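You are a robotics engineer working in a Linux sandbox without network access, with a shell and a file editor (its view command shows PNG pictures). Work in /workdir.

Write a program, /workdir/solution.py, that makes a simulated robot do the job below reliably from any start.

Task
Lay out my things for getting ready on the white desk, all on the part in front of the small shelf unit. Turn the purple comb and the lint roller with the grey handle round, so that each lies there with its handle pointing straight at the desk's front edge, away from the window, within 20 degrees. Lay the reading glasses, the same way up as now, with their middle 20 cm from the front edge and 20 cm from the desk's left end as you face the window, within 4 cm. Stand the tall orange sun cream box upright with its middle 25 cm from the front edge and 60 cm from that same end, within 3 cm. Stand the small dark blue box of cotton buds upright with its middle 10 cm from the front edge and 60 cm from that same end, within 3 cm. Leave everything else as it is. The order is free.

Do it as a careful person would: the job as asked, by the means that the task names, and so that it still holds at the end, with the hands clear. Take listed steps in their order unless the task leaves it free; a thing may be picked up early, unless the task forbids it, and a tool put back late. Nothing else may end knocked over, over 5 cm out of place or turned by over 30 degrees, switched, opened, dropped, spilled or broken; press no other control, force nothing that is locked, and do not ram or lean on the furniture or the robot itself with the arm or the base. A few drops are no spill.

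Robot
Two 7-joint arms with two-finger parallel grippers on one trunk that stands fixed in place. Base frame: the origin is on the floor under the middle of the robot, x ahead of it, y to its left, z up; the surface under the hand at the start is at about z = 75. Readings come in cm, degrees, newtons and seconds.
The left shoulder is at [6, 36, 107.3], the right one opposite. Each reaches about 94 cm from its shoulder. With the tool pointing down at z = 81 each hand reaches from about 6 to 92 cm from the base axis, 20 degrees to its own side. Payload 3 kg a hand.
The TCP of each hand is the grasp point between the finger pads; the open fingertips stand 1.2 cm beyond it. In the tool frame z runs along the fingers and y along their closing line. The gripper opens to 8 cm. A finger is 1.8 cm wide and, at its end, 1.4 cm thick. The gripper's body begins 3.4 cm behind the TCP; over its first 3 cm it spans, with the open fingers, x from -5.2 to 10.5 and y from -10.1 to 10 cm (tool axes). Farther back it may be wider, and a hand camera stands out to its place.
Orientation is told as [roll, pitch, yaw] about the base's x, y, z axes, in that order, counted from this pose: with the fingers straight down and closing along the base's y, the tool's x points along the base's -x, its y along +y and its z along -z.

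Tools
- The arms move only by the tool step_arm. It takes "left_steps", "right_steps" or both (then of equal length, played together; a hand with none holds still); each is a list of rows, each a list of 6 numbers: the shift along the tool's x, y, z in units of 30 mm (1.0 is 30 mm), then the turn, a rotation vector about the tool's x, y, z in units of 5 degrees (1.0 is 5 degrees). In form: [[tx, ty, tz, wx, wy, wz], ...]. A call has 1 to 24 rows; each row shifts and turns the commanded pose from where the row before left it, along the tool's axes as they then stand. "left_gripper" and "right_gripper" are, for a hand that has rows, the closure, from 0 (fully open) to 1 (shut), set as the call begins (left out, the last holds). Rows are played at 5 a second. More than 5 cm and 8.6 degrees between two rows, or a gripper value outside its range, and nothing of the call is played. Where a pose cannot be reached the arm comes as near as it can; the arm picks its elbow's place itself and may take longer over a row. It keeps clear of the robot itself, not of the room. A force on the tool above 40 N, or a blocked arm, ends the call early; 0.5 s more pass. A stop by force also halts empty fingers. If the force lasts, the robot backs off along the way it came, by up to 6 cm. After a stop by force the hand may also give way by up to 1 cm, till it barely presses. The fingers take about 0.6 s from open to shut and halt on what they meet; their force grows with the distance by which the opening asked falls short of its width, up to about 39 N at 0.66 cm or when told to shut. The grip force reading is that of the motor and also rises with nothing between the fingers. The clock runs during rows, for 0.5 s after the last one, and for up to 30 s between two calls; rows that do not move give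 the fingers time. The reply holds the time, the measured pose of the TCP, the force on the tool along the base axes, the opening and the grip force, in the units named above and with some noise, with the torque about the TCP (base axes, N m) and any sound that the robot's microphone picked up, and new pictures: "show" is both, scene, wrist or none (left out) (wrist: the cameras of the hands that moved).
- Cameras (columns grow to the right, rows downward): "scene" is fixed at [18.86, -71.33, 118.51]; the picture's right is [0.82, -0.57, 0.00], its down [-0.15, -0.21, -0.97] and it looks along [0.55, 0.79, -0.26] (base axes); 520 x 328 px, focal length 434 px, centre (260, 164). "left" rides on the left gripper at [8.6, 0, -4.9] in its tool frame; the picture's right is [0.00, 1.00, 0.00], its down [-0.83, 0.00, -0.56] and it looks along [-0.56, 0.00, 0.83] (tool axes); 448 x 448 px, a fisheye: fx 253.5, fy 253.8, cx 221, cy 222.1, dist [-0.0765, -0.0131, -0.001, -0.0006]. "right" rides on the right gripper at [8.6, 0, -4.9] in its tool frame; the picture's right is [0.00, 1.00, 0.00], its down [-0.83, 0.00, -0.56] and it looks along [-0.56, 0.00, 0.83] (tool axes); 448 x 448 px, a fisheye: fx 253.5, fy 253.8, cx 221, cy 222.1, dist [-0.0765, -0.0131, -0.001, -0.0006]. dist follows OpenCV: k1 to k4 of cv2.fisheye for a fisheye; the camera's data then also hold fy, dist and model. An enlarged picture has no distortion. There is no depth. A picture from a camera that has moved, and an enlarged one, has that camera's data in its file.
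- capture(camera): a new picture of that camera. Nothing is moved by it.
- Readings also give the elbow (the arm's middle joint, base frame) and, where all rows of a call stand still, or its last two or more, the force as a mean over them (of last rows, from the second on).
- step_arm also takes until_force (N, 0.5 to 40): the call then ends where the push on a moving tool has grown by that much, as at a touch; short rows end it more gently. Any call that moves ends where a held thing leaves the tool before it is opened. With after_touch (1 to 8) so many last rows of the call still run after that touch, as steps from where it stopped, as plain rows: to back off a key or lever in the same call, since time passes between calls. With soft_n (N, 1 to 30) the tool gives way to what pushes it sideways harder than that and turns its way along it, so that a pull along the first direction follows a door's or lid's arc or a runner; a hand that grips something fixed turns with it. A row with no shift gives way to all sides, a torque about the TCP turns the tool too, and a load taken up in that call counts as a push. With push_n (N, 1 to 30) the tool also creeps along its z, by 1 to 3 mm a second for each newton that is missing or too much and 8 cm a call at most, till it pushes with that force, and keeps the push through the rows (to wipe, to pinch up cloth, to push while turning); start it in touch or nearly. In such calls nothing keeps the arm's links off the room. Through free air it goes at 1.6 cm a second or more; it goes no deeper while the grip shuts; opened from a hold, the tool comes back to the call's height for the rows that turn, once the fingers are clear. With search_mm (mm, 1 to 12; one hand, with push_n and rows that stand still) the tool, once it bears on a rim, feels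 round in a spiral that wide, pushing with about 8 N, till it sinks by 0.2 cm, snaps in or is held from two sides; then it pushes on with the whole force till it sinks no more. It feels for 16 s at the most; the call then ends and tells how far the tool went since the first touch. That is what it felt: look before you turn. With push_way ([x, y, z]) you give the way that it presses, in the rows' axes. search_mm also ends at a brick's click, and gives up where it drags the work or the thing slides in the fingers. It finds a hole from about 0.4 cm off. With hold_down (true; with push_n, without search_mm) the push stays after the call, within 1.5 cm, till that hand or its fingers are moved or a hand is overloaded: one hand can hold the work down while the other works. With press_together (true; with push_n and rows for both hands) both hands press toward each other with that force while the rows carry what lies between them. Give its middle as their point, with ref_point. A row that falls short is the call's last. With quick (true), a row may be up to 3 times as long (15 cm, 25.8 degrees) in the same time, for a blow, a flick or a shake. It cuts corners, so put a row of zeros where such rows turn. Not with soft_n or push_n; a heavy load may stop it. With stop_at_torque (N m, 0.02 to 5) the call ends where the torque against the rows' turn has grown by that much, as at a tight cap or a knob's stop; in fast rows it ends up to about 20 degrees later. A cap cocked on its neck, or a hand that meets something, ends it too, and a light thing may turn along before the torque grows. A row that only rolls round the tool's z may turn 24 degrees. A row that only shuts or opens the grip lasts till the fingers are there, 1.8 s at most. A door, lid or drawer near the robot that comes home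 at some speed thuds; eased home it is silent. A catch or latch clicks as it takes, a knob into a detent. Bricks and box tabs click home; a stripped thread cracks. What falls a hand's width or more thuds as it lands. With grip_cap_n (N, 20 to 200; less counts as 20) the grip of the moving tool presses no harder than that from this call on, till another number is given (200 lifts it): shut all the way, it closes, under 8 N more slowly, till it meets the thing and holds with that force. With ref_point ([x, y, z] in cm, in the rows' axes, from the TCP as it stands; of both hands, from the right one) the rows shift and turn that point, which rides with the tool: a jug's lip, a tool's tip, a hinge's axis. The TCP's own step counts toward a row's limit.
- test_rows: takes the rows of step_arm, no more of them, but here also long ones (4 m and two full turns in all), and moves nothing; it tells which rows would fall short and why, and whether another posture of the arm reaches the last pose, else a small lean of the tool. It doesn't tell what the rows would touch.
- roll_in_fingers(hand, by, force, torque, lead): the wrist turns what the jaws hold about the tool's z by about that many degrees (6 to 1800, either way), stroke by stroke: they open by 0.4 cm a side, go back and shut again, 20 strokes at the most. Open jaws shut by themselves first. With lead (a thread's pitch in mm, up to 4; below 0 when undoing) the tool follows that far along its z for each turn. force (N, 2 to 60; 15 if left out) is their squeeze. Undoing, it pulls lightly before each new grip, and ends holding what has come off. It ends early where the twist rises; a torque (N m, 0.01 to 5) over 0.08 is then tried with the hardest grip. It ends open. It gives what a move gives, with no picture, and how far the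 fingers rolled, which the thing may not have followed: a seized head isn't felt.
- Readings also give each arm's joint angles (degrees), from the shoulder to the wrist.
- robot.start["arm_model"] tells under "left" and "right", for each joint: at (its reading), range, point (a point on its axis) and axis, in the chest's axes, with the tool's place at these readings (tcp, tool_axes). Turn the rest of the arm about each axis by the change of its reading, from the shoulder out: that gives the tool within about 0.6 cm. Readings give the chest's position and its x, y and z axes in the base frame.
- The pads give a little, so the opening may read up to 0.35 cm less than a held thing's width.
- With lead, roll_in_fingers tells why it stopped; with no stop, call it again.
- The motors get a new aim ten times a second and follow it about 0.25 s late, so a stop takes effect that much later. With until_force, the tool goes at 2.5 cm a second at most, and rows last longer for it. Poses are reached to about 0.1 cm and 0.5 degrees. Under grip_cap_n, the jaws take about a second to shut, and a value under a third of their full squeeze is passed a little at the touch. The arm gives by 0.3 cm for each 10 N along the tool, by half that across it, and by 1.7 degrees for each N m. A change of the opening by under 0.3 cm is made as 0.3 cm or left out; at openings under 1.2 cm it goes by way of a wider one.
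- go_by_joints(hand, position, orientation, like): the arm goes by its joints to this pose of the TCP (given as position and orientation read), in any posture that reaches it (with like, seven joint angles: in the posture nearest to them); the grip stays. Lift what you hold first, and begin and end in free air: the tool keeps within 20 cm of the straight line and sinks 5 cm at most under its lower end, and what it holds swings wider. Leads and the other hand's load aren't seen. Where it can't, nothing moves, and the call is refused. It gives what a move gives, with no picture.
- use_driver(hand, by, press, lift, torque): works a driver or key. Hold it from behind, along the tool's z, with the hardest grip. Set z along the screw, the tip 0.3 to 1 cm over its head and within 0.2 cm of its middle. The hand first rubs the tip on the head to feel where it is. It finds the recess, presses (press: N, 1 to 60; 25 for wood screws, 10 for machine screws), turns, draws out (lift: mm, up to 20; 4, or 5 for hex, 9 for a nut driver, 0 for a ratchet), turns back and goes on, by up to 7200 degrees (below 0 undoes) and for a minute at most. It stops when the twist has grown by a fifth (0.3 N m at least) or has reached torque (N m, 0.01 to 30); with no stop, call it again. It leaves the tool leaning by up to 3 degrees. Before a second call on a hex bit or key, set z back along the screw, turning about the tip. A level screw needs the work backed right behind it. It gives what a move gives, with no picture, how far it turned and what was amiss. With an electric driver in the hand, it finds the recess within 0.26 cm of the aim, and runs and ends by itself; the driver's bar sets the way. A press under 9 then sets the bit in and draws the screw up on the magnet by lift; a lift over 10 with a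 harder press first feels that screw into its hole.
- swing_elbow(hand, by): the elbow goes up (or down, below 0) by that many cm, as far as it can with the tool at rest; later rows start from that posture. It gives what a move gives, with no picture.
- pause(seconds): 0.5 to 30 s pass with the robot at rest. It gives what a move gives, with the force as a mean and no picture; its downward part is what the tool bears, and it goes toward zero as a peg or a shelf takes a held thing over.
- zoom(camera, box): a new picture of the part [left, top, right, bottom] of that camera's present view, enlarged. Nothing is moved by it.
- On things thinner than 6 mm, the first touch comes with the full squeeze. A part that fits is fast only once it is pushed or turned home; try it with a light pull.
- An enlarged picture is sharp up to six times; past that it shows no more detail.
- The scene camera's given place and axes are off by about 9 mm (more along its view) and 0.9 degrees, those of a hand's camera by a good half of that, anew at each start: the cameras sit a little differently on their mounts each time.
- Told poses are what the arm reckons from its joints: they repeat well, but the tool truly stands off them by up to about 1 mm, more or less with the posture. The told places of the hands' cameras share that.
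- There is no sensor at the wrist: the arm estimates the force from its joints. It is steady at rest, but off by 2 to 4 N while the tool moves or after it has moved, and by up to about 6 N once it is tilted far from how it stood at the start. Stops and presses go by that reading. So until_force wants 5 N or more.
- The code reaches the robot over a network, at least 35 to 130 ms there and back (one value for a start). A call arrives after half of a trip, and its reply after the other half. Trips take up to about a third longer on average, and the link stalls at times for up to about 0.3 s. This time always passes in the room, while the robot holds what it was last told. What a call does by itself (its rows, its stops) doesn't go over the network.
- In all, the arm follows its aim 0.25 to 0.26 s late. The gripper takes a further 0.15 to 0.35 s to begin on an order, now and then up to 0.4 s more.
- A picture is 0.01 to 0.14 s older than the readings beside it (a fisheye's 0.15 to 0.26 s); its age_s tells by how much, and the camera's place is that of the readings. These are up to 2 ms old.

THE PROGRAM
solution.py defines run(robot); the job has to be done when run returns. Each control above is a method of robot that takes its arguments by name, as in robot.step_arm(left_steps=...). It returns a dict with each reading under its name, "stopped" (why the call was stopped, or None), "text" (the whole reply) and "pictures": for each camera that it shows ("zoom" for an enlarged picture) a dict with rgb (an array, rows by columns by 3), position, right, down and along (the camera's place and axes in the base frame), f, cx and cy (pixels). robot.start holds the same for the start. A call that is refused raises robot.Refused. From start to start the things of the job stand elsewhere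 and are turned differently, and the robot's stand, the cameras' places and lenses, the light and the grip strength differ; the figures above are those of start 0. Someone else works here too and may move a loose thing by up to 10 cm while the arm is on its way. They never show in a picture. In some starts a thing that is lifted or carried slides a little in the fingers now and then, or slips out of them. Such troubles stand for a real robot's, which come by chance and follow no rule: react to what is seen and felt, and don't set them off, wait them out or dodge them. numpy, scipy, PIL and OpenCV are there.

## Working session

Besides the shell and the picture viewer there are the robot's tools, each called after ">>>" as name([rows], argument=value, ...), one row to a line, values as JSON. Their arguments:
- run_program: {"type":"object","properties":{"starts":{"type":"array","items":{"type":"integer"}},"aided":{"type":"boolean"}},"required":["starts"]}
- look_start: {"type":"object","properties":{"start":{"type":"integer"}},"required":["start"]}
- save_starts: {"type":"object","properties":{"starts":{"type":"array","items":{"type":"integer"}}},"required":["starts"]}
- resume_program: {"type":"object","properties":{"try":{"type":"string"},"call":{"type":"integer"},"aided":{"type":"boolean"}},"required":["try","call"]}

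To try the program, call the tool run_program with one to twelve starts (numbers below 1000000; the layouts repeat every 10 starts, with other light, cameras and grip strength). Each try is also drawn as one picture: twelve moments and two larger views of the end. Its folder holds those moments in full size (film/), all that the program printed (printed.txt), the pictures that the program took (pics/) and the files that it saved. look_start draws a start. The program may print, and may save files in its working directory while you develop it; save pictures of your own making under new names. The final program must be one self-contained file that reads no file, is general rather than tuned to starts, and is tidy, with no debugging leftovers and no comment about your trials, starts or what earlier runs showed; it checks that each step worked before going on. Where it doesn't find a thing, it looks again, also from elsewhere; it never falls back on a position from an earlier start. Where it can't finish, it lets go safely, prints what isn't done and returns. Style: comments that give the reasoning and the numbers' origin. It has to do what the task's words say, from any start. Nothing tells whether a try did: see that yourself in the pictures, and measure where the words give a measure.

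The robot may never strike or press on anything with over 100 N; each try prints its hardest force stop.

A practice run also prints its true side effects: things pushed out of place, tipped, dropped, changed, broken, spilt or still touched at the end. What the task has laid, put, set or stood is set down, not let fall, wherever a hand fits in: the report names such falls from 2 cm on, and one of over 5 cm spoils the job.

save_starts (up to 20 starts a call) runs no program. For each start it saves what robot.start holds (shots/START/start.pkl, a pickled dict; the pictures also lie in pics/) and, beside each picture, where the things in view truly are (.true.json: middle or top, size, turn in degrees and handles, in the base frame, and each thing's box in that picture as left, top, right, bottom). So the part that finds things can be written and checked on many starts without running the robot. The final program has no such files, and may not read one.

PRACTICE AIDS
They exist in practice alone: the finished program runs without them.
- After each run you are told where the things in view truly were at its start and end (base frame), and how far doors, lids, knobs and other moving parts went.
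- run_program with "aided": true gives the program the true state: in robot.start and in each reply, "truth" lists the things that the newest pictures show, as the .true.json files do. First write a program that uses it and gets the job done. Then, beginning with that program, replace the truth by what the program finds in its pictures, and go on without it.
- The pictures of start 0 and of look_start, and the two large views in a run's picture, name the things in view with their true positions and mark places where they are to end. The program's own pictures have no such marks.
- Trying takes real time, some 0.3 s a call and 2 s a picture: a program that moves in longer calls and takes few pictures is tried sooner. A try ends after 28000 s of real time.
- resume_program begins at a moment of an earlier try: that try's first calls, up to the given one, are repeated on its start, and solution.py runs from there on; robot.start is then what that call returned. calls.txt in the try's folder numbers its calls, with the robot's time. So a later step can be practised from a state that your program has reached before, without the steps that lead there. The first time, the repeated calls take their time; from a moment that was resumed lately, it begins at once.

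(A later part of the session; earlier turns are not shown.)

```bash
    def elbow_room(self):
        return None if self.pose is None else place_balls(self.grasps()[0].tool(self.pose), hand_balls(5.5))


class Glasses(Thing):
    spot, tolerance = (20.0, 20.0), 4.0
    restings = (SAME, turn(X, 90), turn(X, -90), OVER)
    shelf = ((SHELF_FRONT - 1, 41), (23, 37), 102.45)  # the compact on the chest of drawers
    least, sure = 0.4, 0.55
    evidence = staticmethod(glasses_evidence)

    def __init__(self, desk):
        super().__init__("reading glasses", (13.0, 2.3, 2.9), desk)

    def likely(self, view, places):
        """Next to something dark; the bridge is 1 cm off the middle."""
        across = np.arange(-1.5, 1.6, 0.3)
        near = places[:, None] + np.vstack([grid(across, (-1, 0, 1), (0,)), grid((-1, 0, 1), across, (0,))])
        shade = view.sample(view.cue("lightness"), near)
        return np.median(shade, 1) - shade.min(1) > 0.3

    def grasps(self):
        """From above.  Upright they are taken at the bridge, else by one lens, to be handed over."""
        if self.upright():
            return self.top_grasps(0.0, (0, 180), (0, 12, -12))
        options = []
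        for end, tilt, flipped in itertools.product((1, -1), (0, 10, 20), (0, 1)):
            axes = tool_axes(90 + 90 * end, tilt, flipped)  # leaning toward that end, out of the other hand's way
            if self.pose[2, 2] < -0.9:  # upside down: a rim's lower edge against the temple's tip
                held, width = pose((4.0 * end, 0, -0.8), OVER @ axes), 1.8
            else:                       # flat: across the rim, which lies 0.7 cm to the lenses' side
                up = np.sign(self.pose[2, 1])
                height = max(0.4 - 0.7 * up, tip_depth(tilt) + 0.1 - self.size[1] / 2)
                held, width = pose((3.4 * end, up * height, 0), turn(X, -90 * up) @ axes), 2.9
            options.append(Grasp(held, width, 5.5, 11 * Z, abs(tilt - 10) / 4))
        return options

    def top_grasps(self, along, ways, skews):
        """Pinching the front against the folded temples, `along` from the bridge.

        Tilting along the frame gives reach; beyond 33 degrees the hand's body meets the frame.
        """
        options = []
        for tilt, way, skew, flipped in itertools.product((0, 12, 20, 26, 32), ways, skews, (0, 1)):
            held = pose((along, 0, self.size[2] / 2 - 1.0), tool_axes(way, tilt, flipped))
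            back = np.sin(np.radians(tilt)) * -11 * turn(Z, way) @ X + (9.5 - tilt / 9) * Z
            if tilt or not (way == ways[0] and skew):
                options.append(Grasp(held, 2.0, 5.0, self.pose[:3, :3] @ back, tilt / 5 + abs(skew) / 2, skew))
        return options

    def takeovers(self, held):
        """Grasps for the second hand: at the other lens, leaning away from the first hand."""
        end = np.sign(held[0, 3])
        options = self.top_grasps(-1.8 * end, (90 - 90 * end,), (0,))
        return [grasp for grasp in options if abs(grasp.held[0, 2]) > 0.3]

    def stopovers(self, others):
        return [(abs(v - 20) / 10, self.resting(12.0, v, turn(Z, self.desk.azimuth + swing)))
                for v in (20, 38, 56, 68) for swing in range(0, 360, 45)]


class Box(Thing):
    force, tolerance = 30, 3.0
    restings = (SAME, turn(X, 90), turn(Y, 90))
    symmetries = (SAME, OVER, turn(Y, 180), turn(Z, 180))
    shelf = ((SHELF_FRONT + 2, 45), (36, 55), 90.4)  # the floor of the tray
    TRAY_RIM = 95.0
    least, sure = 0.68, 0.88
    lettering = ()  # (half its width, z) of lines of print on the front, -y, whose mirror places are blank

    def __init__(self, name, size, spot, desk):
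        super().__init__(name, size, desk)
        self.spot, self.edges = spot, box_edges(self.size)
        self.last = self.resting(np.mean(self.shelf[0]), np.mean(self.shelf[1]), turn(Z, desk.azimuth - 90), self.shelf[2])

    def evidence(self, view, poses, gap):
        in_tray = poses[:, 2, 3:] > self.shelf[2]
        return box_evidence(view, poses, gap, self.edges, self.colour, self.TRAY_RIM * in_tray)

    def in_hand(self, view, held):
        """The pads leave it three ways to move: along the tool's x and z, and about its y."""
        def rate(tools, gap):
            return rating([box_evidence(view, tools @ inverse(held), gap, self.edges, self.colour, 0)])

        rated, tool = refine(rate, view.tool, (0.7, 0.05, 0.7, 0, 4, 0), (0.6, 0.3, 0.15), view.tool[:3, :3])
        distance, angle = apart(tool, view.tool)
        clear = rated > self.sure and (distance > 0.7 or angle > 6)  # less may be an error of the fit
        return held @ inverse(tool) @ view.tool if clear else held

    def read(self, view):
        """Tell top from foot by the print, if the view shows the front."""
        def ink(at):
            lines = [place(at, grid(np.arange(-half, half, 0.1), (-self.size[1] / 2,), (z - 0.2, z, z + 0.2)))
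                     for half, z in self.lettering]
            points = np.vstack(lines).reshape(-1, 3, 3)
            if not view.sees(points).all():
                return np.nan
            return np.median(np.abs(np.diff(view.sample(view.cue("lightness"), points[::2]), axis=0)), 0).max()

        for axes in self.symmetries:
            at = self.pose @ pose(axes=axes)
            if unit(view.origin - at[:3, 3]) @ -at[:3, 1] > 0.35:
                if ink(at) > max(0.015, 2 * ink(at @ pose(axes=turn(Y, 180)))):
                    self.pose, self.last, self.way_up_known = at, at, True
                    return

    def laid_out(self, others):
        return self.way_up_known and super().laid_out(others)

    def goals(self, others):
        if self.pose[2, 2] < -0.9:  # on its head: no one grasp turns it by half a turn
            return []
        if self.upright() and not self.way_up_known:  # turn it to bring the other faces into view
            return [(0, self.resting(*self.spot, turn(Z, swing) @ self.pose[:3, :3])) for swing in (70, -70, 110, -110)]
        return super().goals(others)

    def stopovers(self, others):
        if abs(self.pose[2, 2]) < 0.9:
            return super().stopovers(others)
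        # Flat, with its top toward the robot or to a side, from where it is easily stood up.
        return [(rank + abs(swing) / 60, self.resting(u, v, turn(Z, self.desk.azimuth - 90 + swing) @ turn(X, 90) @ face))
                for rank, (u, v) in enumerate(((14.0, 62.0), (20.0, 62.0), (10.0, 68.0), (12.0, 39.0)))
                for swing in (0, 45, -45, 90, -90) for face in (SAME, turn(Z, 180))]

    def grasps(self):
        """Off the tray; on the desk across any level side, near its top, from above or aslant."""
        if not self.on_desk() and self.upright():
            return self.tray_grasps()
        options = []
        end = OVER if self.pose[2, 2] < -0.9 else SAME  # on its head, the foot is the end to take
        for way, tilt, flipped in itertools.product((0, 90, 180, 270), (0, 25, 38, 45, 52, 90), (0, 1)):
            axes = end @ tool_axes(way, tilt, flipped)
            width = np.abs(axes[:, 1]) @ self.size
            fingers = self.pose[:3, :3] @ axes
            if abs(fingers[2, 1]) > 0.3 or fingers[2, 2] > -0.5:
                continue
            # 2.6 cm in from the nearest corner keeps the hand's body, 3.4 cm behind the TCP, off the box.
            corner = -np.sign(axes[:, 2].round(3)) * self.size / 2
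            point = corner + 2.6 * axes[:, 2] if tilt < 90 else corner + 1.2 * axes[:, 2]
            point = np.clip(point, 1.1 - self.size / 2, self.size / 2 - 1.1)
            lowest = place(self.pose, point)[2] - tip_depth(np.degrees(np.arccos(min(1, -fingers[2, 2]))))
            point += max(0.0, DESK_Z + 0.2 - lowest) * self.pose[2, :3]
            standoff = 7 * Z - 6 * fingers[:, 2]
            options.append(Grasp(pose(point, axes), width, min(FULL_OPENING, width + 2.6), standoff, width / 4))
        return options


class TallBox(Box):
    colour = "orange"
    lettering = ((1.0, 5.3), (1.3, 0.75))  # "SUN" and "SPF 30"
    looks = (1.0, 0.6)

    def __init__(self, desk):
        super().__init__("orange sun cream box", (4.2, 2.8, 14.2), (25.0, 60.0), desk)

    def tray_grasps(self):
        """By its narrow sides near the top, from the front and above, the camera on top."""
        options = []
        for cost, tilt in ((0, 50), (0.5, 55), (1.5, 60), (3, 65)):
            held = pose((0, -0.4, self.size[2] / 2 - 1.3), tool_axes(90, tilt, True))
            standoff = -8 * self.pose[:3, :3] @ held[:3, 2]
            options.append(Grasp(held, self.size[0], 6.4, standoff, cost, rise=8.8, in_tray=True))
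        return options


class WideBox(Box):
    colour = "blue"
    lettering = ((0.8, -1.9),)  # "100"
    looks = (1.0, 0.6)

    def __init__(self, desk):
        super().__init__("blue box of cotton buds", (7.2, 2.6, 7.8), (10.0, 60.0), desk)

    def tray_grasps(self):
        """By its narrow sides, level from the front: the chest beside it is taller than the box.

        The skew keeps the hand's body off the chest; it moves the fingertips to the left, hence the 0.09.
        """
        held = pose((0.09, -self.size[1] / 2 - 0.05, self.size[2] / 2 - 1.0), tool_axes(90, 86, True))
        return [Grasp(held, self.size[0], FULL_OPENING, -6 * self.pose[:3, 1], skew=6, rise=6.5, in_tray=True)]


EOF
cat > src/70_plan.py <<'EOF'
# ----------------------------------------------------------------------------
# Choosing an arm, a grasp, a place and the postures in between.
# ----------------------------------------------------------------------------

HOVER = 3.0  # a thing is this far over the desk before it is lowered by touch


@dataclass
class Plan:
    cost: float
    arm: Arm
    grasp: Grasp
    goal: np.ndarray    # the thing's pose at its place
    ready: np.ndarray   # posture at the grasp's standoff
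    grip: np.ndarray    # posture at the grasp
    carry: list         # postures from the lifted thing to the hover over its place
    then: object = None  # the other hand's plan, if the thing is handed over at the hover


def steps_through(marks):
    return [step for first, second in zip(marks, marks[1:])
            if max(apart(first, second)) > 0.01 for step in between(first, second, 4, 15)]


def lift_way(thing, grasp):
    """Tool poses that free the thing: straight up, and away from the shelf toward the front."""
    way = [shifted(grasp.tool(thing.pose), max(grasp.rise, HOVER) * Z)]
    beyond = thing.desk.measures(place(thing.pose, corners(thing.size)))[:, 0].max() - (SHELF_FRONT - 4)
    if beyond > 1:
        way.append(shifted(way[0], -beyond * thing.desk.inward))
    return way


def carry_ways(start, lowered):
    """(cost, tool poses) from a lifted grasp to the hover over its place: low ways first."""
    hover = shifted(lowered, HOVER * Z)
    swing = Rotation.from_matrix(hover[:3, :3] @ start[:3, :3].T).as_rotvec(degrees=True)
    for (rank, height), other_way in itertools.product(enumerate((0, 4, 9, 15, 21)), (0, 1)):
        end = shifted(hover, height * Z)
        begin = shifted(start, max(0.0, end[2, 3] - start[2, 3]) * Z)
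        marks = [start, begin, end, hover]
        if other_way:  # the wrist may have room only for the longer turn
            if np.linalg.norm(swing) < 100 or abs(swing[2]) < 0.9 * np.linalg.norm(swing):
                continue
            halfway = turn(swing, 0.5) @ turn(Z, 180) @ start[:3, :3]
            marks.insert(2, pose((begin[:3, 3] + end[:3, 3]) / 2, halfway))
        yield 1.5 * rank + other_way, steps_through(marks) or [hover]


def retreat_from(tool):
    """Back along the fingers until they are off the thing, then up."""
    back = shifted(tool, -5 * tool[:3, 2])
    return [back, shifted(back, 6 * Z)]


def plan_transfer(mover, thing, grasps, goals, arms):
    """The cheapest way to bring a thing to one of the goals, all of it checked for reach and room."""
    obstacles = mover.obstacles(thing)
    neighbours = [block for other in mover.things if other is not thing for block in other.blocks()]

    def room(tools, balls, blocks=obstacles):
        return clearance(place_balls(np.array(tools), balls), blocks).min()

    def strain(arm, way):
        """A cost for coming near joint limits; prohibitive for postures that are not safe."""
        spare = arm.spare(way).min(1)
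        gaps = mover.gaps(arm, way[:, ::2].reshape(-1, 7), thing, hand=False, other_arm=False)
        safe = (spare > 4) & (gaps.reshape(len(way), -1).min(1) > 1.0)
        return np.where(safe, np.maximum(0, 18 - spare) ** 2 / 25, np.inf)

    def lets_go_freely(goal, grasp):
        leaving = [goal @ grasp.held] + retreat_from(goal @ grasp.held)
        return room(leaving, hand_balls(grasp.opening)) > 0.05 and room(leaving, HAND) > 0.7

    goals = sorted((goal for goal in goals if room([goal[1]], thing.balls(), neighbours) > 1.0), key=lambda goal: goal[0])
    best = None
    limit = np.inf
    for grasp in sorted(grasps, key=lambda grasp: grasp.cost):
        if grasp.cost + 3 >= limit:  # 3: about the least that travel and posture add
            break
        tool = grasp.tool(thing.pose)
        way_in = between(tool, shifted(tool, grasp.standoff), 4, 15)
        lifts = lift_way(thing, grasp)
        if room([tool] + way_in, hand_balls(grasp.opening), neighbours if grasp.in_tray else obstacles) < 0.05:
            continue
        free_goals = [(cost, goal) for cost, goal in goals if lets_go_freely(goal, grasp)]
        loaded = np.vstack([hand_balls(grasp.width), place_balls(inverse(grasp.held), thing.balls())])
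        need = np.clip(room(lifts[-1:], loaded) - 0.1, 0.3, 1.5)  # it may start close to a neighbour
        for arm in arms if free_goals else ():
            joints = arm.postures(tool)
            if not len(joints):
                continue
            coming, comes = arm.follow(joints, way_in)
            rising, rises = arm.follow(joints, steps_through([tool] + lifts))
            pick = strain(arm, np.concatenate([joints[:, None], coming, rising], 1))
            pick += grasp.cost + np.linalg.norm(coming[:, -1] - arm.joints, axis=1) * 0.7
            keep = [i for i in np.argsort(pick) if comes[i] and rises[i] and pick[i] < limit][:6]
            for goal_cost, goal in free_goals if keep else ():
                lowered = goal @ grasp.held
                ways = (way for way in carry_ways(lifts[-1], lowered) if room(way[1], loaded) >= need)
                for way_cost, way in itertools.islice(ways, 2 * arm.within_reach(lowered)):
                    if pick[keep[0]] + goal_cost + way_cost >= limit:
                        break
                    carrying, carries = arm.follow(rising[keep, -1], way, relax=3)
                    ending, ends = arm.follow(carrying[:, -1], [lowered] + retreat_from(lowered))
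                    cost = pick[keep] + goal_cost + way_cost + strain(arm, np.concatenate([carrying, ending], 1))
                    cost[~(carries & ends)] = np.inf
                    i = int(np.argmin(cost))
                    if cost[i] < limit:
                        limit = cost[i]
                        best = Plan(limit, arm, grasp, goal, coming[keep[i], -1], joints[keep[i]], list(carrying[i]))
    return best


def meetings(mover, thing, giver, held, taker, taken):
    """Poses of the thing in the air that suit two hands, the best first: low, over the desk, near both."""
    rng = np.random.default_rng(4)
    places = mover.desk.at(*grid((14, 6, -4), (22, 39, 54, 68), DESK_Z + np.array([10, 15, 21])).T)
    poses = np.tile(np.eye(4), (4000, 1, 1))
    poses[:, :3, 3] = rng.choice(places, len(poses))
    poses[:, :3, :3] = Rotation.from_quat(rng.normal(size=(len(poses), 4))).as_matrix()
    u, _, z = mover.desk.measures(poses[:, :3, 3]).T
    cost = (z - DESK_Z) / 25 + np.maximum(0, 10 - u) / 15
    for arm, tools in ((giver, poses @ held), (taker, poses @ taken)):
        outward = tools[:, :3, 3] - arm.shoulder
        cost += np.maximum(0, np.linalg.norm(outward, axis=1) - 70) / 20
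        cost -= (tools[:, :3, 2] * unit(unit(outward) - 0.4 * Z)).sum(1)
        cost[clearance(place_balls(tools, HAND), mover.obstacles(thing)) < 4] = np.inf
    order = np.argsort(cost)
    return poses[order[np.isfinite(cost[order])][:12]]


def plan_handover(mover, thing, goals):
    """A plan for one hand to lift the thing and for the other to take it over by a new grasp."""
    trial = copy.copy(thing)
    stage = copy.copy(mover)
    stage.things = [other for other in mover.things if other is not thing]
    for grasp, giver in itertools.product(sorted(thing.grasps(), key=lambda grasp: grasp.cost), mover.arms):
        taker = mover.other(giver)
        if not len(giver.postures(grasp.tool(thing.pose))):
            continue
        for taken in thing.takeovers(grasp.held)[:2]:
            for meeting in meetings(mover, thing, giver, grasp.held, taker, taken.held):
                if not len(taker.postures(meeting @ taken.held, 16)):
                    continue
                first = plan_transfer(mover, thing, [grasp], [(0, shifted(meeting, -HOVER * Z))], [giver])
                if first is None:
                    continue
                trial.pose = meeting
                taken.standoff = -9 * meeting[:3, :3] @ taken.held[:3, 2]
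                first.then = plan_transfer(stage, trial, [taken], goals, [taker])
                if first.then and arms_apart(giver, first.carry[-1], taker, [first.then.ready, first.then.grip]):
                    return first
    return None


def arms_apart(arm, joints, partner, partner_joints):
    """Whether two arms keep clear of each other; their hands do so by the choice of grasps."""
    mine, theirs = arm.shape(joints), partner.shape(np.array(partner_joints))
    pairs = [(np.concatenate(mine[:2], 1), np.concatenate(theirs, 1)), (mine[2], np.concatenate(theirs[:2], 1))]
    return min(ball_gaps(first, second).min() for first, second in pairs) > 3


def plan_for(mover, thing):
    """The next move for a thing: to its place, or else to where a second move can get it there."""
    others = [other for other in mover.things if other is not thing]
    for goals in (thing.goals(others), thing.stopovers(others)):
        if isinstance(thing, Glasses) and not thing.upright():
            # No grasp that a flat frame offers could stand it up: a finger would be underneath.
            plan = plan_handover(mover, thing, goals)
        else:
            plan = plan_transfer(mover, thing, thing.grasps(), goals, mover.arms)
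        if plan:
            return plan
    raise NoWay("there is no way to take it and put it down")


EOF
cat > src/75_eyes.py <<'EOF'
# ----------------------------------------------------------------------------
# Looking.  Only the hands' cameras are used: they get close, and their places
# can be corrected by the fingers that they see.
# ----------------------------------------------------------------------------

# Where to look from, as (u, v, z) of the camera and of its target.  Aimed toward
# the shelf, the camera has its fingers before the shelf and not before the desk.
DESK_LOOKOUTS = [((6, 39, 121), (24, 39, 75)), ((4, 34, 120), (14, 36, 75)), ((6, 22, 108), (24, 24, 75)),
                 ((6, 58, 108), (24, 58, 75)), ((-4, 40, 102), (32, 40, 78))]
SHELF_LOOKOUTS = [((19, 37, 119), (38, 37, 101)), ((14, 36, 117), (36, 36, 100)), ((18, 50, 118), (38, 38, 100))]
GOOD_CALIBRATION = 0.68  # the fingers' lines rate over this when they are truly found
GOOD_OUTLINE = 0.65      # and so do the desk's edges


class Eyes:
    def __init__(self, link, mover):
        self.link, self.mover = link, mover
        self.start_pictures = link.robot.start["pictures"]
        self.calibration = {arm.side: 0.0 for arm in mover.arms}
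        self.desk_views = [self.calibrated(self.start_pictures[arm.side], arm) for arm in mover.arms]

    def calibrated(self, picture, arm):
        """The view of a whole picture; until the camera's place is well known it is measured anew in each."""
        if self.calibration[arm.side] < GOOD_CALIBRATION and arm.opening > 3 and not len(arm.load):
            known, arm.camera_shift = arm.camera_shift, None
            rated, shift = camera_shift(View(picture, arm))
            arm.camera_shift = shift if rated > self.calibration[arm.side] else known
            self.calibration[arm.side] = max(rated, self.calibration[arm.side])
        return View(picture, arm)

    def picture(self, arm, subject=None):
        """A picture from the hand at rest; enlarged on the subject's points if they are small in it."""
        self.link.call("pause", seconds=0.5)  # a picture may be 0.26 s old
        if subject is not None:
            whole = View(self.start_pictures[arm.side])
            whole.frame = arm.tool @ CAMERA_MOUNT
            pixels = whole.project(subject)
            half = max(np.ptp(pixels, axis=0).max() / 2, 40)  # 40: as far as enlarging stays sharp
            middle = (pixels.min(0) + pixels.max(0)) / 2
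            # A larger box would show no more detail, and the fisheye's rim enlarges badly.
            if half < 110 and np.abs(middle - whole.centre).max() + half < 195:
                box = [int(round(edge)) for edge in (*(middle - half), *(middle + half))]
                return View(self.link.call("zoom", camera=arm.side, box=box)["pictures"]["zoom"], arm)
        return self.calibrated(self.link.call("capture", camera=arm.side)["pictures"][arm.side], arm)

    def look_from(self, camera, target):
        """Bring a hand's camera to a place, looking at a target; gives that arm or None."""
        ahead = unit(unit(target - camera) * (1, 1, 0) + 0.2 * unit(target * (1, 1, 0)))
        rolls = [turn(Z, swing) @ ahead + 0.5 * Z for swing in (0, 40, -40)]
        arms = sorted(self.mover.arms, key=lambda arm: np.linalg.norm(arm.shoulder - camera))
        arm = self.mover.take_up([(arm, tool_looking(camera, target, way * roll))
                                  for way in (1, -1) for roll in rolls for arm in arms])
        if arm and self.mover.hides(self.mover.other(arm), camera, target):
            self.mover.park(self.mover.other(arm))
        return arm

    def lookouts(self, places):
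        """Takes a camera to each of these lookouts in turn, and yields its arm."""
        for camera, target in places:
            arm = self.look_from(self.mover.desk.at(*camera), self.mover.desk.at(*target))
            if arm:
                yield arm

    def find_desk(self):
        """Find the desk from where the hands start, looking round if need be; gives an overview of it."""
        rated, desk = find_desk(self.desk_views)
        for azimuth in (0, 35, -35, 65):
            if rated < GOOD_OUTLINE:
                arm = self.look_from(turn(Z, azimuth) @ (42, 0, 130), turn(Z, azimuth) @ (62, 0, DESK_Z))
                if arm:
                    self.desk_views.append(self.picture(arm))
                    rated, desk = find_desk(self.desk_views[-3:])
        if rated < GOOD_OUTLINE:
            raise Setback("the desk was not found")
        self.mover.desk = desk
        for arm in self.lookouts(DESK_LOOKOUTS):
            overview = self.picture(arm)
            rated, desk = find_desk(self.desk_views + [overview], desk)
            if rated >= GOOD_OUTLINE:
                self.mover.desk = desk
            return overview
        raise Setback("no hand gets over the desk")

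    def spot(self, thing, arm, wide=None):
        """Find a thing from where this hand is: close up where it is expected, else anywhere in sight.

        Gives the view that showed it, or None.
        """
        def close_up():
            view = self.picture(arm, place(thing.pose, corners(thing.size + 5)))
            return view, thing.find([view])

        view, found = close_up() if thing.pose is not None else (wide, None)
        if found is None:
            if view is None or view.lens is None:
                view = wide or self.picture(arm)
            found = thing.find([view])
            if found is not None and np.linalg.norm(view.origin - found[:3, 3]) > 22:
                thing.pose = found
                view, found = close_up()
        thing.seen_at(found)
        return None if found is None else view

    def locate(self, thing):
        """Look for a thing from one lookout after the other."""
        on_shelf = thing.shelf and not thing.fallen and (thing.last is None or not thing.on_desk_before())
        for places in (SHELF_LOOKOUTS, DESK_LOOKOUTS) if on_shelf else (DESK_LOOKOUTS[:3], SHELF_LOOKOUTS * bool(thing.shelf), DESK_LOOKOUTS[3:]):
            for arm in self.lookouts(places):
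                view = self.spot(thing, arm)
                if view:
                    return view
        raise NoWay("it is nowhere to be seen")

    def examine(self, thing):
        """See which way up a thing has landed, from aslant before its two long sides."""
        views = []
        sides = [thing.pose[:3, axis] for axis in (1, 2) if abs(thing.pose[2, axis]) < 0.5]
        sides = sorted((way * sides[0] for way in (1, -1)), key=lambda side: side @ thing.desk.inward)
        flat_box = isinstance(thing, Box) and abs(thing.pose[2, 1]) > 0.9  # only the upper face can be read
        for side in sides:
            for swing, slope in itertools.product((0, 30, -30, 52, -52), (70,) if flat_box else (32, 48)):
                sight = turn(Z, swing) @ side * np.cos(np.radians(slope)) + Z * np.sin(np.radians(slope))
                arm = self.look_from(thing.pose[:3, 3] + 27 * sight, thing.pose[:3, 3])
                if arm:
                    views.append(self.picture(arm, place(thing.pose, corners(thing.size + 4))))
                    found = thing.find(views)
                    thing.seen_at(thing.pose if found is None else found)
                    thing.read(views[-1])
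                    break
            if thing.way_up_known or (views and flat_box):
                return


EOF
cat > src/80_job.py <<'EOF'
# ----------------------------------------------------------------------------
# The job.
# ----------------------------------------------------------------------------

TOUCH = 6.0   # N; the force estimate is off by up to 4 N while the hand moves
ROUNDS = 4    # over all the things; what is blocked in one round may be free in the next
ATTEMPTS = 6  # on one thing in one round


class Job:
    def __init__(self, robot):
        self.link = Link(robot)
        self.mover = Mover([Arm(self.link, side) for side in ("left", "right")])
        self.eyes = Eyes(self.link, self.mover)
        self.things, self.troubles = [], {}

    def others(self, thing):
        return [other for other in self.things if other is not thing]

    # Handling

    def approach(self, thing, plan):
        """Bring the open fingers round the thing, looking at it on the way."""
        arm, grasp = plan.arm, plan.grasp
        if abs(arm.opening - grasp.opening) > 0.3:
            arm.fingers(grasp.opening)
        self.mover.travel(arm, plan.ready)
        for part in thing.looks:
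            expected = thing.pose
            if part < 1:
                arm.reach(shifted(grasp.tool(expected), part * grasp.standoff), until_force=10)
            if not self.eyes.spot(thing, arm) or np.max(np.divide(apart(thing.pose, expected), (1.6, 12))) > 1:
                arm.line(shifted(grasp.tool(expected), grasp.standoff))
                raise Setback("it is not where it was")
        tool = grasp.tool(thing.pose)
        try:
            if not grasp.in_tray:  # the last stretch runs along the fingers
                arm.reach(shifted(tool, -4.5 * tool[:3, 2]), until_force=10)
            else:
                arm.reach(shifted(tool, thing.looks[-1] * grasp.standoff))
            if isinstance(thing, Comb):  # feel for the desk, then clear it by 1 mm
                arm.reach(shifted(tool, 0.5 * Z), 1.0, until_force=10)
                arm.line(shifted(tool, -0.5 * Z), 0.1, until_force=TOUCH)
                arm.line(shifted(arm.tool, 0.1 * Z))
            else:
                arm.reach(tool, 0.5, until_force=8)
        except Setback:
            self.withdraw(thing, arm, shifted(tool, grasp.standoff))
            raise

    def withdraw(self, thing, arm, standoff):
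        """Back off from a grasp that failed; the thing may have been pushed."""
        arm.line(shifted(arm.tool, standoff[:3, 3] - arm.tool[:3, 3]), 1.0)
        self.eyes.spot(thing, arm)

    def grip(self, thing, arm, grasp):
        arm.fingers(0, thing.force)
        if abs(arm.opening - grasp.width) > 0.6:
            arm.fingers(grasp.opening)
            return False
        arm.load = place_balls(inverse(grasp.held), thing.balls())
        arm.held = grasp.held
        return True

    def carry(self, thing, plan):
        """Lift the thing clear and bring it to the hover over its goal."""
        arm = plan.arm
        first, *rest = lift_way(thing, plan.grasp)
        thing.pose = None
        arm.reach(first, 0.7, until_force=14)
        for target in rest:
            arm.reach(target)
        self.mover.go_along(arm, self.mover.shortened(arm, plan.carry, thing))
        if arm.opening < plan.grasp.width / 2:
            raise Setback("it has slipped out")

    def hand_over(self, thing, plan):
        giver, taker, grasp = plan.arm, plan.then.arm, plan.then.grasp
        if abs(taker.opening - grasp.opening) > 0.3:
            taker.fingers(grasp.opening)
        self.mover.travel(taker, plan.then.ready)
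        at = giver.tool @ inverse(giver.held)
        try:
            taker.reach(grasp.tool(at), 0.5, until_force=8)
            if not self.grip(thing, taker, grasp):
                raise Setback("the second hand has missed it")
        except Setback:
            taker.line(shifted(taker.tool, grasp.standoff))
            raise
        giver.let_go(plan.grasp.opening)
        giver.reach(shifted(giver.tool, -9 * giver.tool[:3, 2]), 1.0)
        self.mover.park(giver)
        thing.pose = at

    def set_down(self, thing, plan):
        """Lower the thing until the desk is felt, let go, and see how it stands."""
        arm = plan.arm
        if isinstance(thing, Box):  # only a box has to be quite upright as it is let go
            arm.held = thing.in_hand(self.eyes.picture(arm), arm.held)
        lowered = plan.goal @ arm.held
        arm.reach(shifted(lowered, HOVER * Z), 1.0)
        # Slowly for the last 8 mm, since a stop takes a quarter of a second.
        touched = (arm.line(shifted(lowered, 0.8 * Z), 0.5, until_force=TOUCH)
                   or arm.line(shifted(lowered, -1.5 * Z), 0.1, until_force=TOUCH))
        if arm.opening < plan.grasp.width / 2:
            raise Setback("it has slipped out")
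        if not touched:
            raise Setback("the desk was not felt")
        arm.let_go(plan.grasp.opening)
        thing.pose, thing.last, thing.fallen = plan.goal, plan.goal, False
        for target in retreat_from(arm.tool):
            arm.reach(target)
        self.eyes.spot(thing, arm)

    def transfer(self, thing, plan):
        self.approach(thing, plan)
        if not self.grip(thing, plan.arm, plan.grasp):
            self.withdraw(thing, plan.arm, shifted(plan.arm.tool, plan.grasp.standoff))
            raise Setback("the fingers have missed it")
        self.carry(thing, plan)
        if plan.then:
            self.hand_over(thing, plan)
            plan = plan.then
            self.carry(thing, plan)
        self.set_down(thing, plan)

    def free_hands(self, thing):
        """After a setback: put down what is still held, or note that it fell, and get the hands clear."""
        for arm in self.mover.arms:
            if len(arm.load):
                thing.pose, thing.last = None, arm.tool @ inverse(arm.held)
                if arm.opening > 0.6:  # still held: straight down until it bears on something
                    height = place_balls(arm.tool, arm.load)[:, 2].min() - DESK_Z
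                    arm.line(shifted(arm.tool, -(height + 1) * Z), 0.3, until_force=TOUCH)
                thing.fallen = True
                thing.lose_track()
                arm.let_go(FULL_OPENING if isinstance(thing, Box) else 5.0)
                for target in retreat_from(arm.tool):
                    arm.line(target, until_force=12)

    # The order of work

    def work_on(self, thing):
        """Move a thing until it is seen to be laid out; gives up for this round if there is no way."""
        for attempt in range(ATTEMPTS + 1):
            try:
                if thing.pose is None:
                    self.eyes.locate(thing)
                if not thing.way_up_known:
                    self.eyes.examine(thing)
                thing.done = not thing.fallen and thing.laid_out(self.others(thing))
                if thing.done or attempt == ATTEMPTS:
                    return
                self.transfer(thing, plan_for(self.mover, thing))
            except Setback as setback:
                print(f"{thing.name}: {setback}")
                self.troubles[thing.name] = str(setback)
                holding = any(len(arm.load) for arm in self.mover.arms)
                self.free_hands(thing)
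                if isinstance(setback, NoWay) and not holding:
                    thing.hemmed_in = True
                    return

    def check_all(self):
        """Look over the desk: a thing may have rolled on, or been moved, since it was laid out."""
        for arm in self.eyes.lookouts(DESK_LOOKOUTS):
            wide = self.eyes.picture(arm)
            for thing in self.things:
                if thing.pose is not None and thing.on_desk():
                    self.eyes.spot(thing, arm, wide)
            for thing in self.things:
                thing.done = (thing.done and thing.pose is not None and thing.laid_out(self.others(thing)))
            return

    def run(self):
        overview = self.eyes.find_desk()
        desk = self.mover.desk
        # Comb and roller first, which clears the three spots.  The glasses are in the
        # hand's way to the orange box, and the blue box stands before that.
        self.things = self.mover.things = [Roller(desk), Comb(desk), Glasses(desk), WideBox(desk), TallBox(desk)]
        for thing in self.things[:2]:
            thing.seen_at(thing.find([overview]))
        for _ in range(ROUNDS):
            for thing in self.things:
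                if not thing.done:
                    self.work_on(thing)
            self.check_all()
            if all(thing.done for thing in self.things):
                return

    def finish(self):
        """Take the hands away and tell what is left."""
        for arm in self.mover.arms:
            try:
                self.mover.park(arm)
            except Setback as setback:
                print(setback)
        for thing in self.things:
            if not thing.done:
                print(f"Not done: {thing.name} ({self.troubles.get(thing.name, 'not seen at its place')})")
        if self.things and all(thing.done for thing in self.things):
            print("All five things are laid out.")


def run(robot):
    job = Job(robot)
    try:
        job.run()
    except Setback as setback:
        print(f"Not done: {setback}")
    job.finish()
EOF
python3 - <<'EOF'
def sub(p,*pairs):
    s=open(p).read()
    for a,b in pairs:
        assert a in s,(p,a)
        s=s.replace(a,b)
    open(p,'w').write(s)
sub('src/10_geometry.py',("import itertools\n","import copy\nimport itertools\n"),("from scipy.optimize import least_squares\n",""),
('''def unit(vector):''','''class NoWay(Setback):
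    """A step cannot be made as things stand; nothing has been touched."""


def unit(vector):'''),
('''def balls_at(''','''def ball_gaps(first, second):
    """The smallest gap between two sets of balls, for stacks (n, balls, 4) of them."""
    distance = np.linalg.norm(first[:, :, None, :3] - second[:, None, :, :3], axis=-1)
    return (distance - first[:, :, None, 3] - second[:, None, :, 3]).min((1, 2))


def balls_at('''))
sub('src/20_arm.py',('''        wrist_reach = np.linalg.norm(place(target, (0, 0, -20.7)) - self.shoulder)
        if wrist_reach > 81:  # upper arm, forearm and the wrist's offset, end to end
''','''        if not self.within_reach(target):
'''),('''    def postures(self''','''    def within_reach(self, target):
        # 20.7 cm from the TCP back to the wrist; 81 cm for upper arm, forearm and the wrist's offset.
        return bool(np.linalg.norm(place(target, (0, 0, -20.7)) - self.shoulder) < 81)

    def postures(self'''),
('''        self.camera_shift = None ''','''        self.held = None               # the tool in that thing's frame
        self.camera_shift = None '''),
('''    def hop(self''','''    def let_go(self, opening):
        self.fingers(opening)
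        self.load, self.held = np.zeros((0, 4)), None

    def hop(self'''),
('raise Setback(f"the {self.side} arm refuses','raise NoWay(f"the {self.side} arm refuses'))
sub('src/30_room.py',('''            distance = np.linalg.norm(first[:, :, None, :3] - second[:, None, :, :3], axis=-1)
            gap = np.minimum(gap, (distance - first[:, :, None, 3] - second[:, None, :, 3]).min((1, 2)))
''','''            gap = np.minimum(gap, ball_gaps(first, second))
'''),('raise Setback(f"no free way for','raise NoWay(f"no free way for'),('raise Setback(f"no free way back','raise NoWay(f"no free way back'),
('''    def route(self, arm, goal, but=None):''','''    def hides(self, arm, camera, target):
        """Whether the arm is between a camera and what lies round its target."""
        sight = np.linspace((*camera, 3), (*target, 0.4 * np.linalg.norm(target - camera)), 6)
        return ball_gaps(np.concatenate(arm.shape(arm.joints), 1), sight[None])[0] < 0

    def shortened(self, arm, way, but):
        """As few of a way's postures as keep the hand within 1.5 cm of it, and no nearer to anything."""
        way, kept, first = np.array([arm.joints, *way]), [], 0
        points = arm.forward(way)[0][:, :3, 3]
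        need = min(1.5, self.gaps(arm, way, but, other_arm=False).min()) - 0.3
        for last in range(2, len(way) + 1):
            if last < len(way):
                short = np.linspace(way[first], way[last], 3 * (last - first) + 1)
                passed = arm.forward(short)[0][:, :3, 3]
                off = np.linalg.norm(points[first:last, None] - passed, axis=-1).min(1).max()
                if (off < 1.5 and np.abs(way[last] - way[first]).max() < np.radians(70)
                        and self.gaps(arm, short, but, other_arm=False).min() > need):
                    continue
            first = last - 1
            kept.append(way[first])
        return kept

    def route(self, arm, goal, but=None):'''),
('''    def take_up(self, options, but=None, wait_for=None):''','''    def take_up(self, options):'''),
('''            if clearance(place_balls(target, hand_balls(arm.opening)), self.obstacles(but)) < self.SAFE_GAP:''','''            if clearance(place_balls(target, hand_balls(arm.opening)), self.obstacles()) < self.SAFE_GAP:'''),
('''                busy = bool(len(self.other(arm).load))
                joints = joints[(arm.spare(joints) > 6) & (self.gaps(arm, joints, but, other_arm=busy) > 2)]
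            if len(joints):
                self.travel(arm, min(joints, key=lambda posture: np.linalg.norm(posture - arm.joints)), but)
                return arm
''','''                joints = joints[(arm.spare(joints) > 6) & (self.gaps(arm, joints, other_arm=False) > 2)]
            if len(joints):
                try:
                    self.travel(arm, min(joints, key=lambda posture: np.linalg.norm(posture - arm.joints)))
                    return arm
                except NoWay:
                    pass
'''),("def obstacles(self, but=None, shelf=True):","def obstacles(self, but=None):"),("spans = DESK_TOP + SURROUNDINGS + (SHELF_UNIT if shelf else [])","spans = DESK_TOP + SURROUNDINGS + SHELF_UNIT"),
('''        way = self.route(arm, goal, but) if self.gaps(arm, goal, but, hand=False)[0] > 0 else None
        if way is None and not len(self.other(arm).load):
''','''        busy = bool(len(self.other(arm).load))
        way = self.route(arm, goal) if busy or self.gaps(arm, goal, hand=False)[0] > 0 else None
        if way is None and not busy:
'''),("def travel(self, arm, goal, but=None):","def travel(self, arm, goal):"),("way = self.route(arm, goal, but)","way = self.route(arm, goal)"),
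("def route(self, arm, goal, but=None):","def route(self, arm, goal):"),("self.gaps(arm, np.array([start, goal]), but)","self.gaps(arm, np.array([start, goal]))"),
("self.gaps(arm, part, but)","self.gaps(arm, part)"),("self.gaps(arm, vias, but)","self.gaps(arm, vias)"))
sub('src/55_shapes.py',("COARSE, FINE = 0.8, (0.6, 0.3, 0.15)  # gaps for choosing among seeds, and for refining one","COARSE = 0.8  # the gap for choosing among seeds, which lie 1.3 cm and 10 degrees apart"))
sub('src/50_vision.py',("    corner = found @ inverse(middle)\n","    corner = found @ inverse(middle) @ pose(EDGE_SHOWING)\n"),
("def find_desk(","EDGE_SHOWING = (0.4, -0.2, 0)  # the white of the top goes on a little round its edges\n\n\ndef find_desk("))
sub('src/60_things.py',('''    def in_hand(self, view, held):
        """The tool in the thing's frame as the hand's camera shows it, if that can be told."""
        return held
''','''    def read(self, view):
        """Take note of which way up it lies; an outline seen from aslant tells that by itself."""
        self.way_up_known = True
'''))
s=open('src/50_vision.py').read()
if not s.endswith('\n\n\n'): open('src/50_vision.py','w').write(s.rstrip('\n')+'\n\n\n')
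EOF
grep -n "desk_views\|EDGE_SHOWING" src/50_vision.py; cat dev/t8.py
```

```text
123:EDGE_SHOWING = (0.4, -0.2, 0)  # the white of the top goes on a little round its edges
153:    corner = found @ inverse(middle) @ pose(EDGE_SHOWING)
exec(open('/workdir/dev/core.py').read())
import time,pickle,json
def start_views(st):
    d=dict(start=st); vs=[]
    for side in ('left','right'):
        e=dict(pic=st['pictures'][side],side=side,state=st)
        r,s=camera_shift(view_of(d,e)); vs.append(view_of(d,e,s)); vs[-1].r=r; vs[-1].s=s
    return vs
if __name__=='__main__':
  for i in range(20):
    st=pickle.load(open(f'/workdir/shots/{i}/start.pkl','rb'))
    tr=[t for f in glob.glob(f'/workdir/shots/{i}/pics/*.true.json') for t in (lambda j: j if isinstance(j,list) else j.get('things',j))(json.load(open(f)))]
    td=true_desk(dict(start=dict(truth=tr),log=[]))
    vs=start_views(st)
    t=time.time(); r,dk=find_desk(vs)
    print(i,'cal %.2f %.2f'%(vs[0].r,vs[1].r),vs[0].s,vs[1].s,'desk %.2f'%r, td.measures(dk.at(0,0))[:2], td.measures(dk.at(0,60))[:2],'%.2f'%(dk.azimuth-td.azimuth),'%.1fs'%(time.time()-t))
  for p in runs('006'):
    d=load(p); vs=start_views(d['start']); td=true_desk(d)
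    for e in d['log'][0],d['log'][-1]:
        v=view_of(d,e,vs[e['side']=='right'].s)
        r,dk=find_desk([v],td)
        print(p[-2:],'desk %.2f'%r, td.measures(dk.at(0,0))[:2], td.measures(dk.at(0,60))[:2],'%.2f'%(dk.azimuth-td.azimuth))
```

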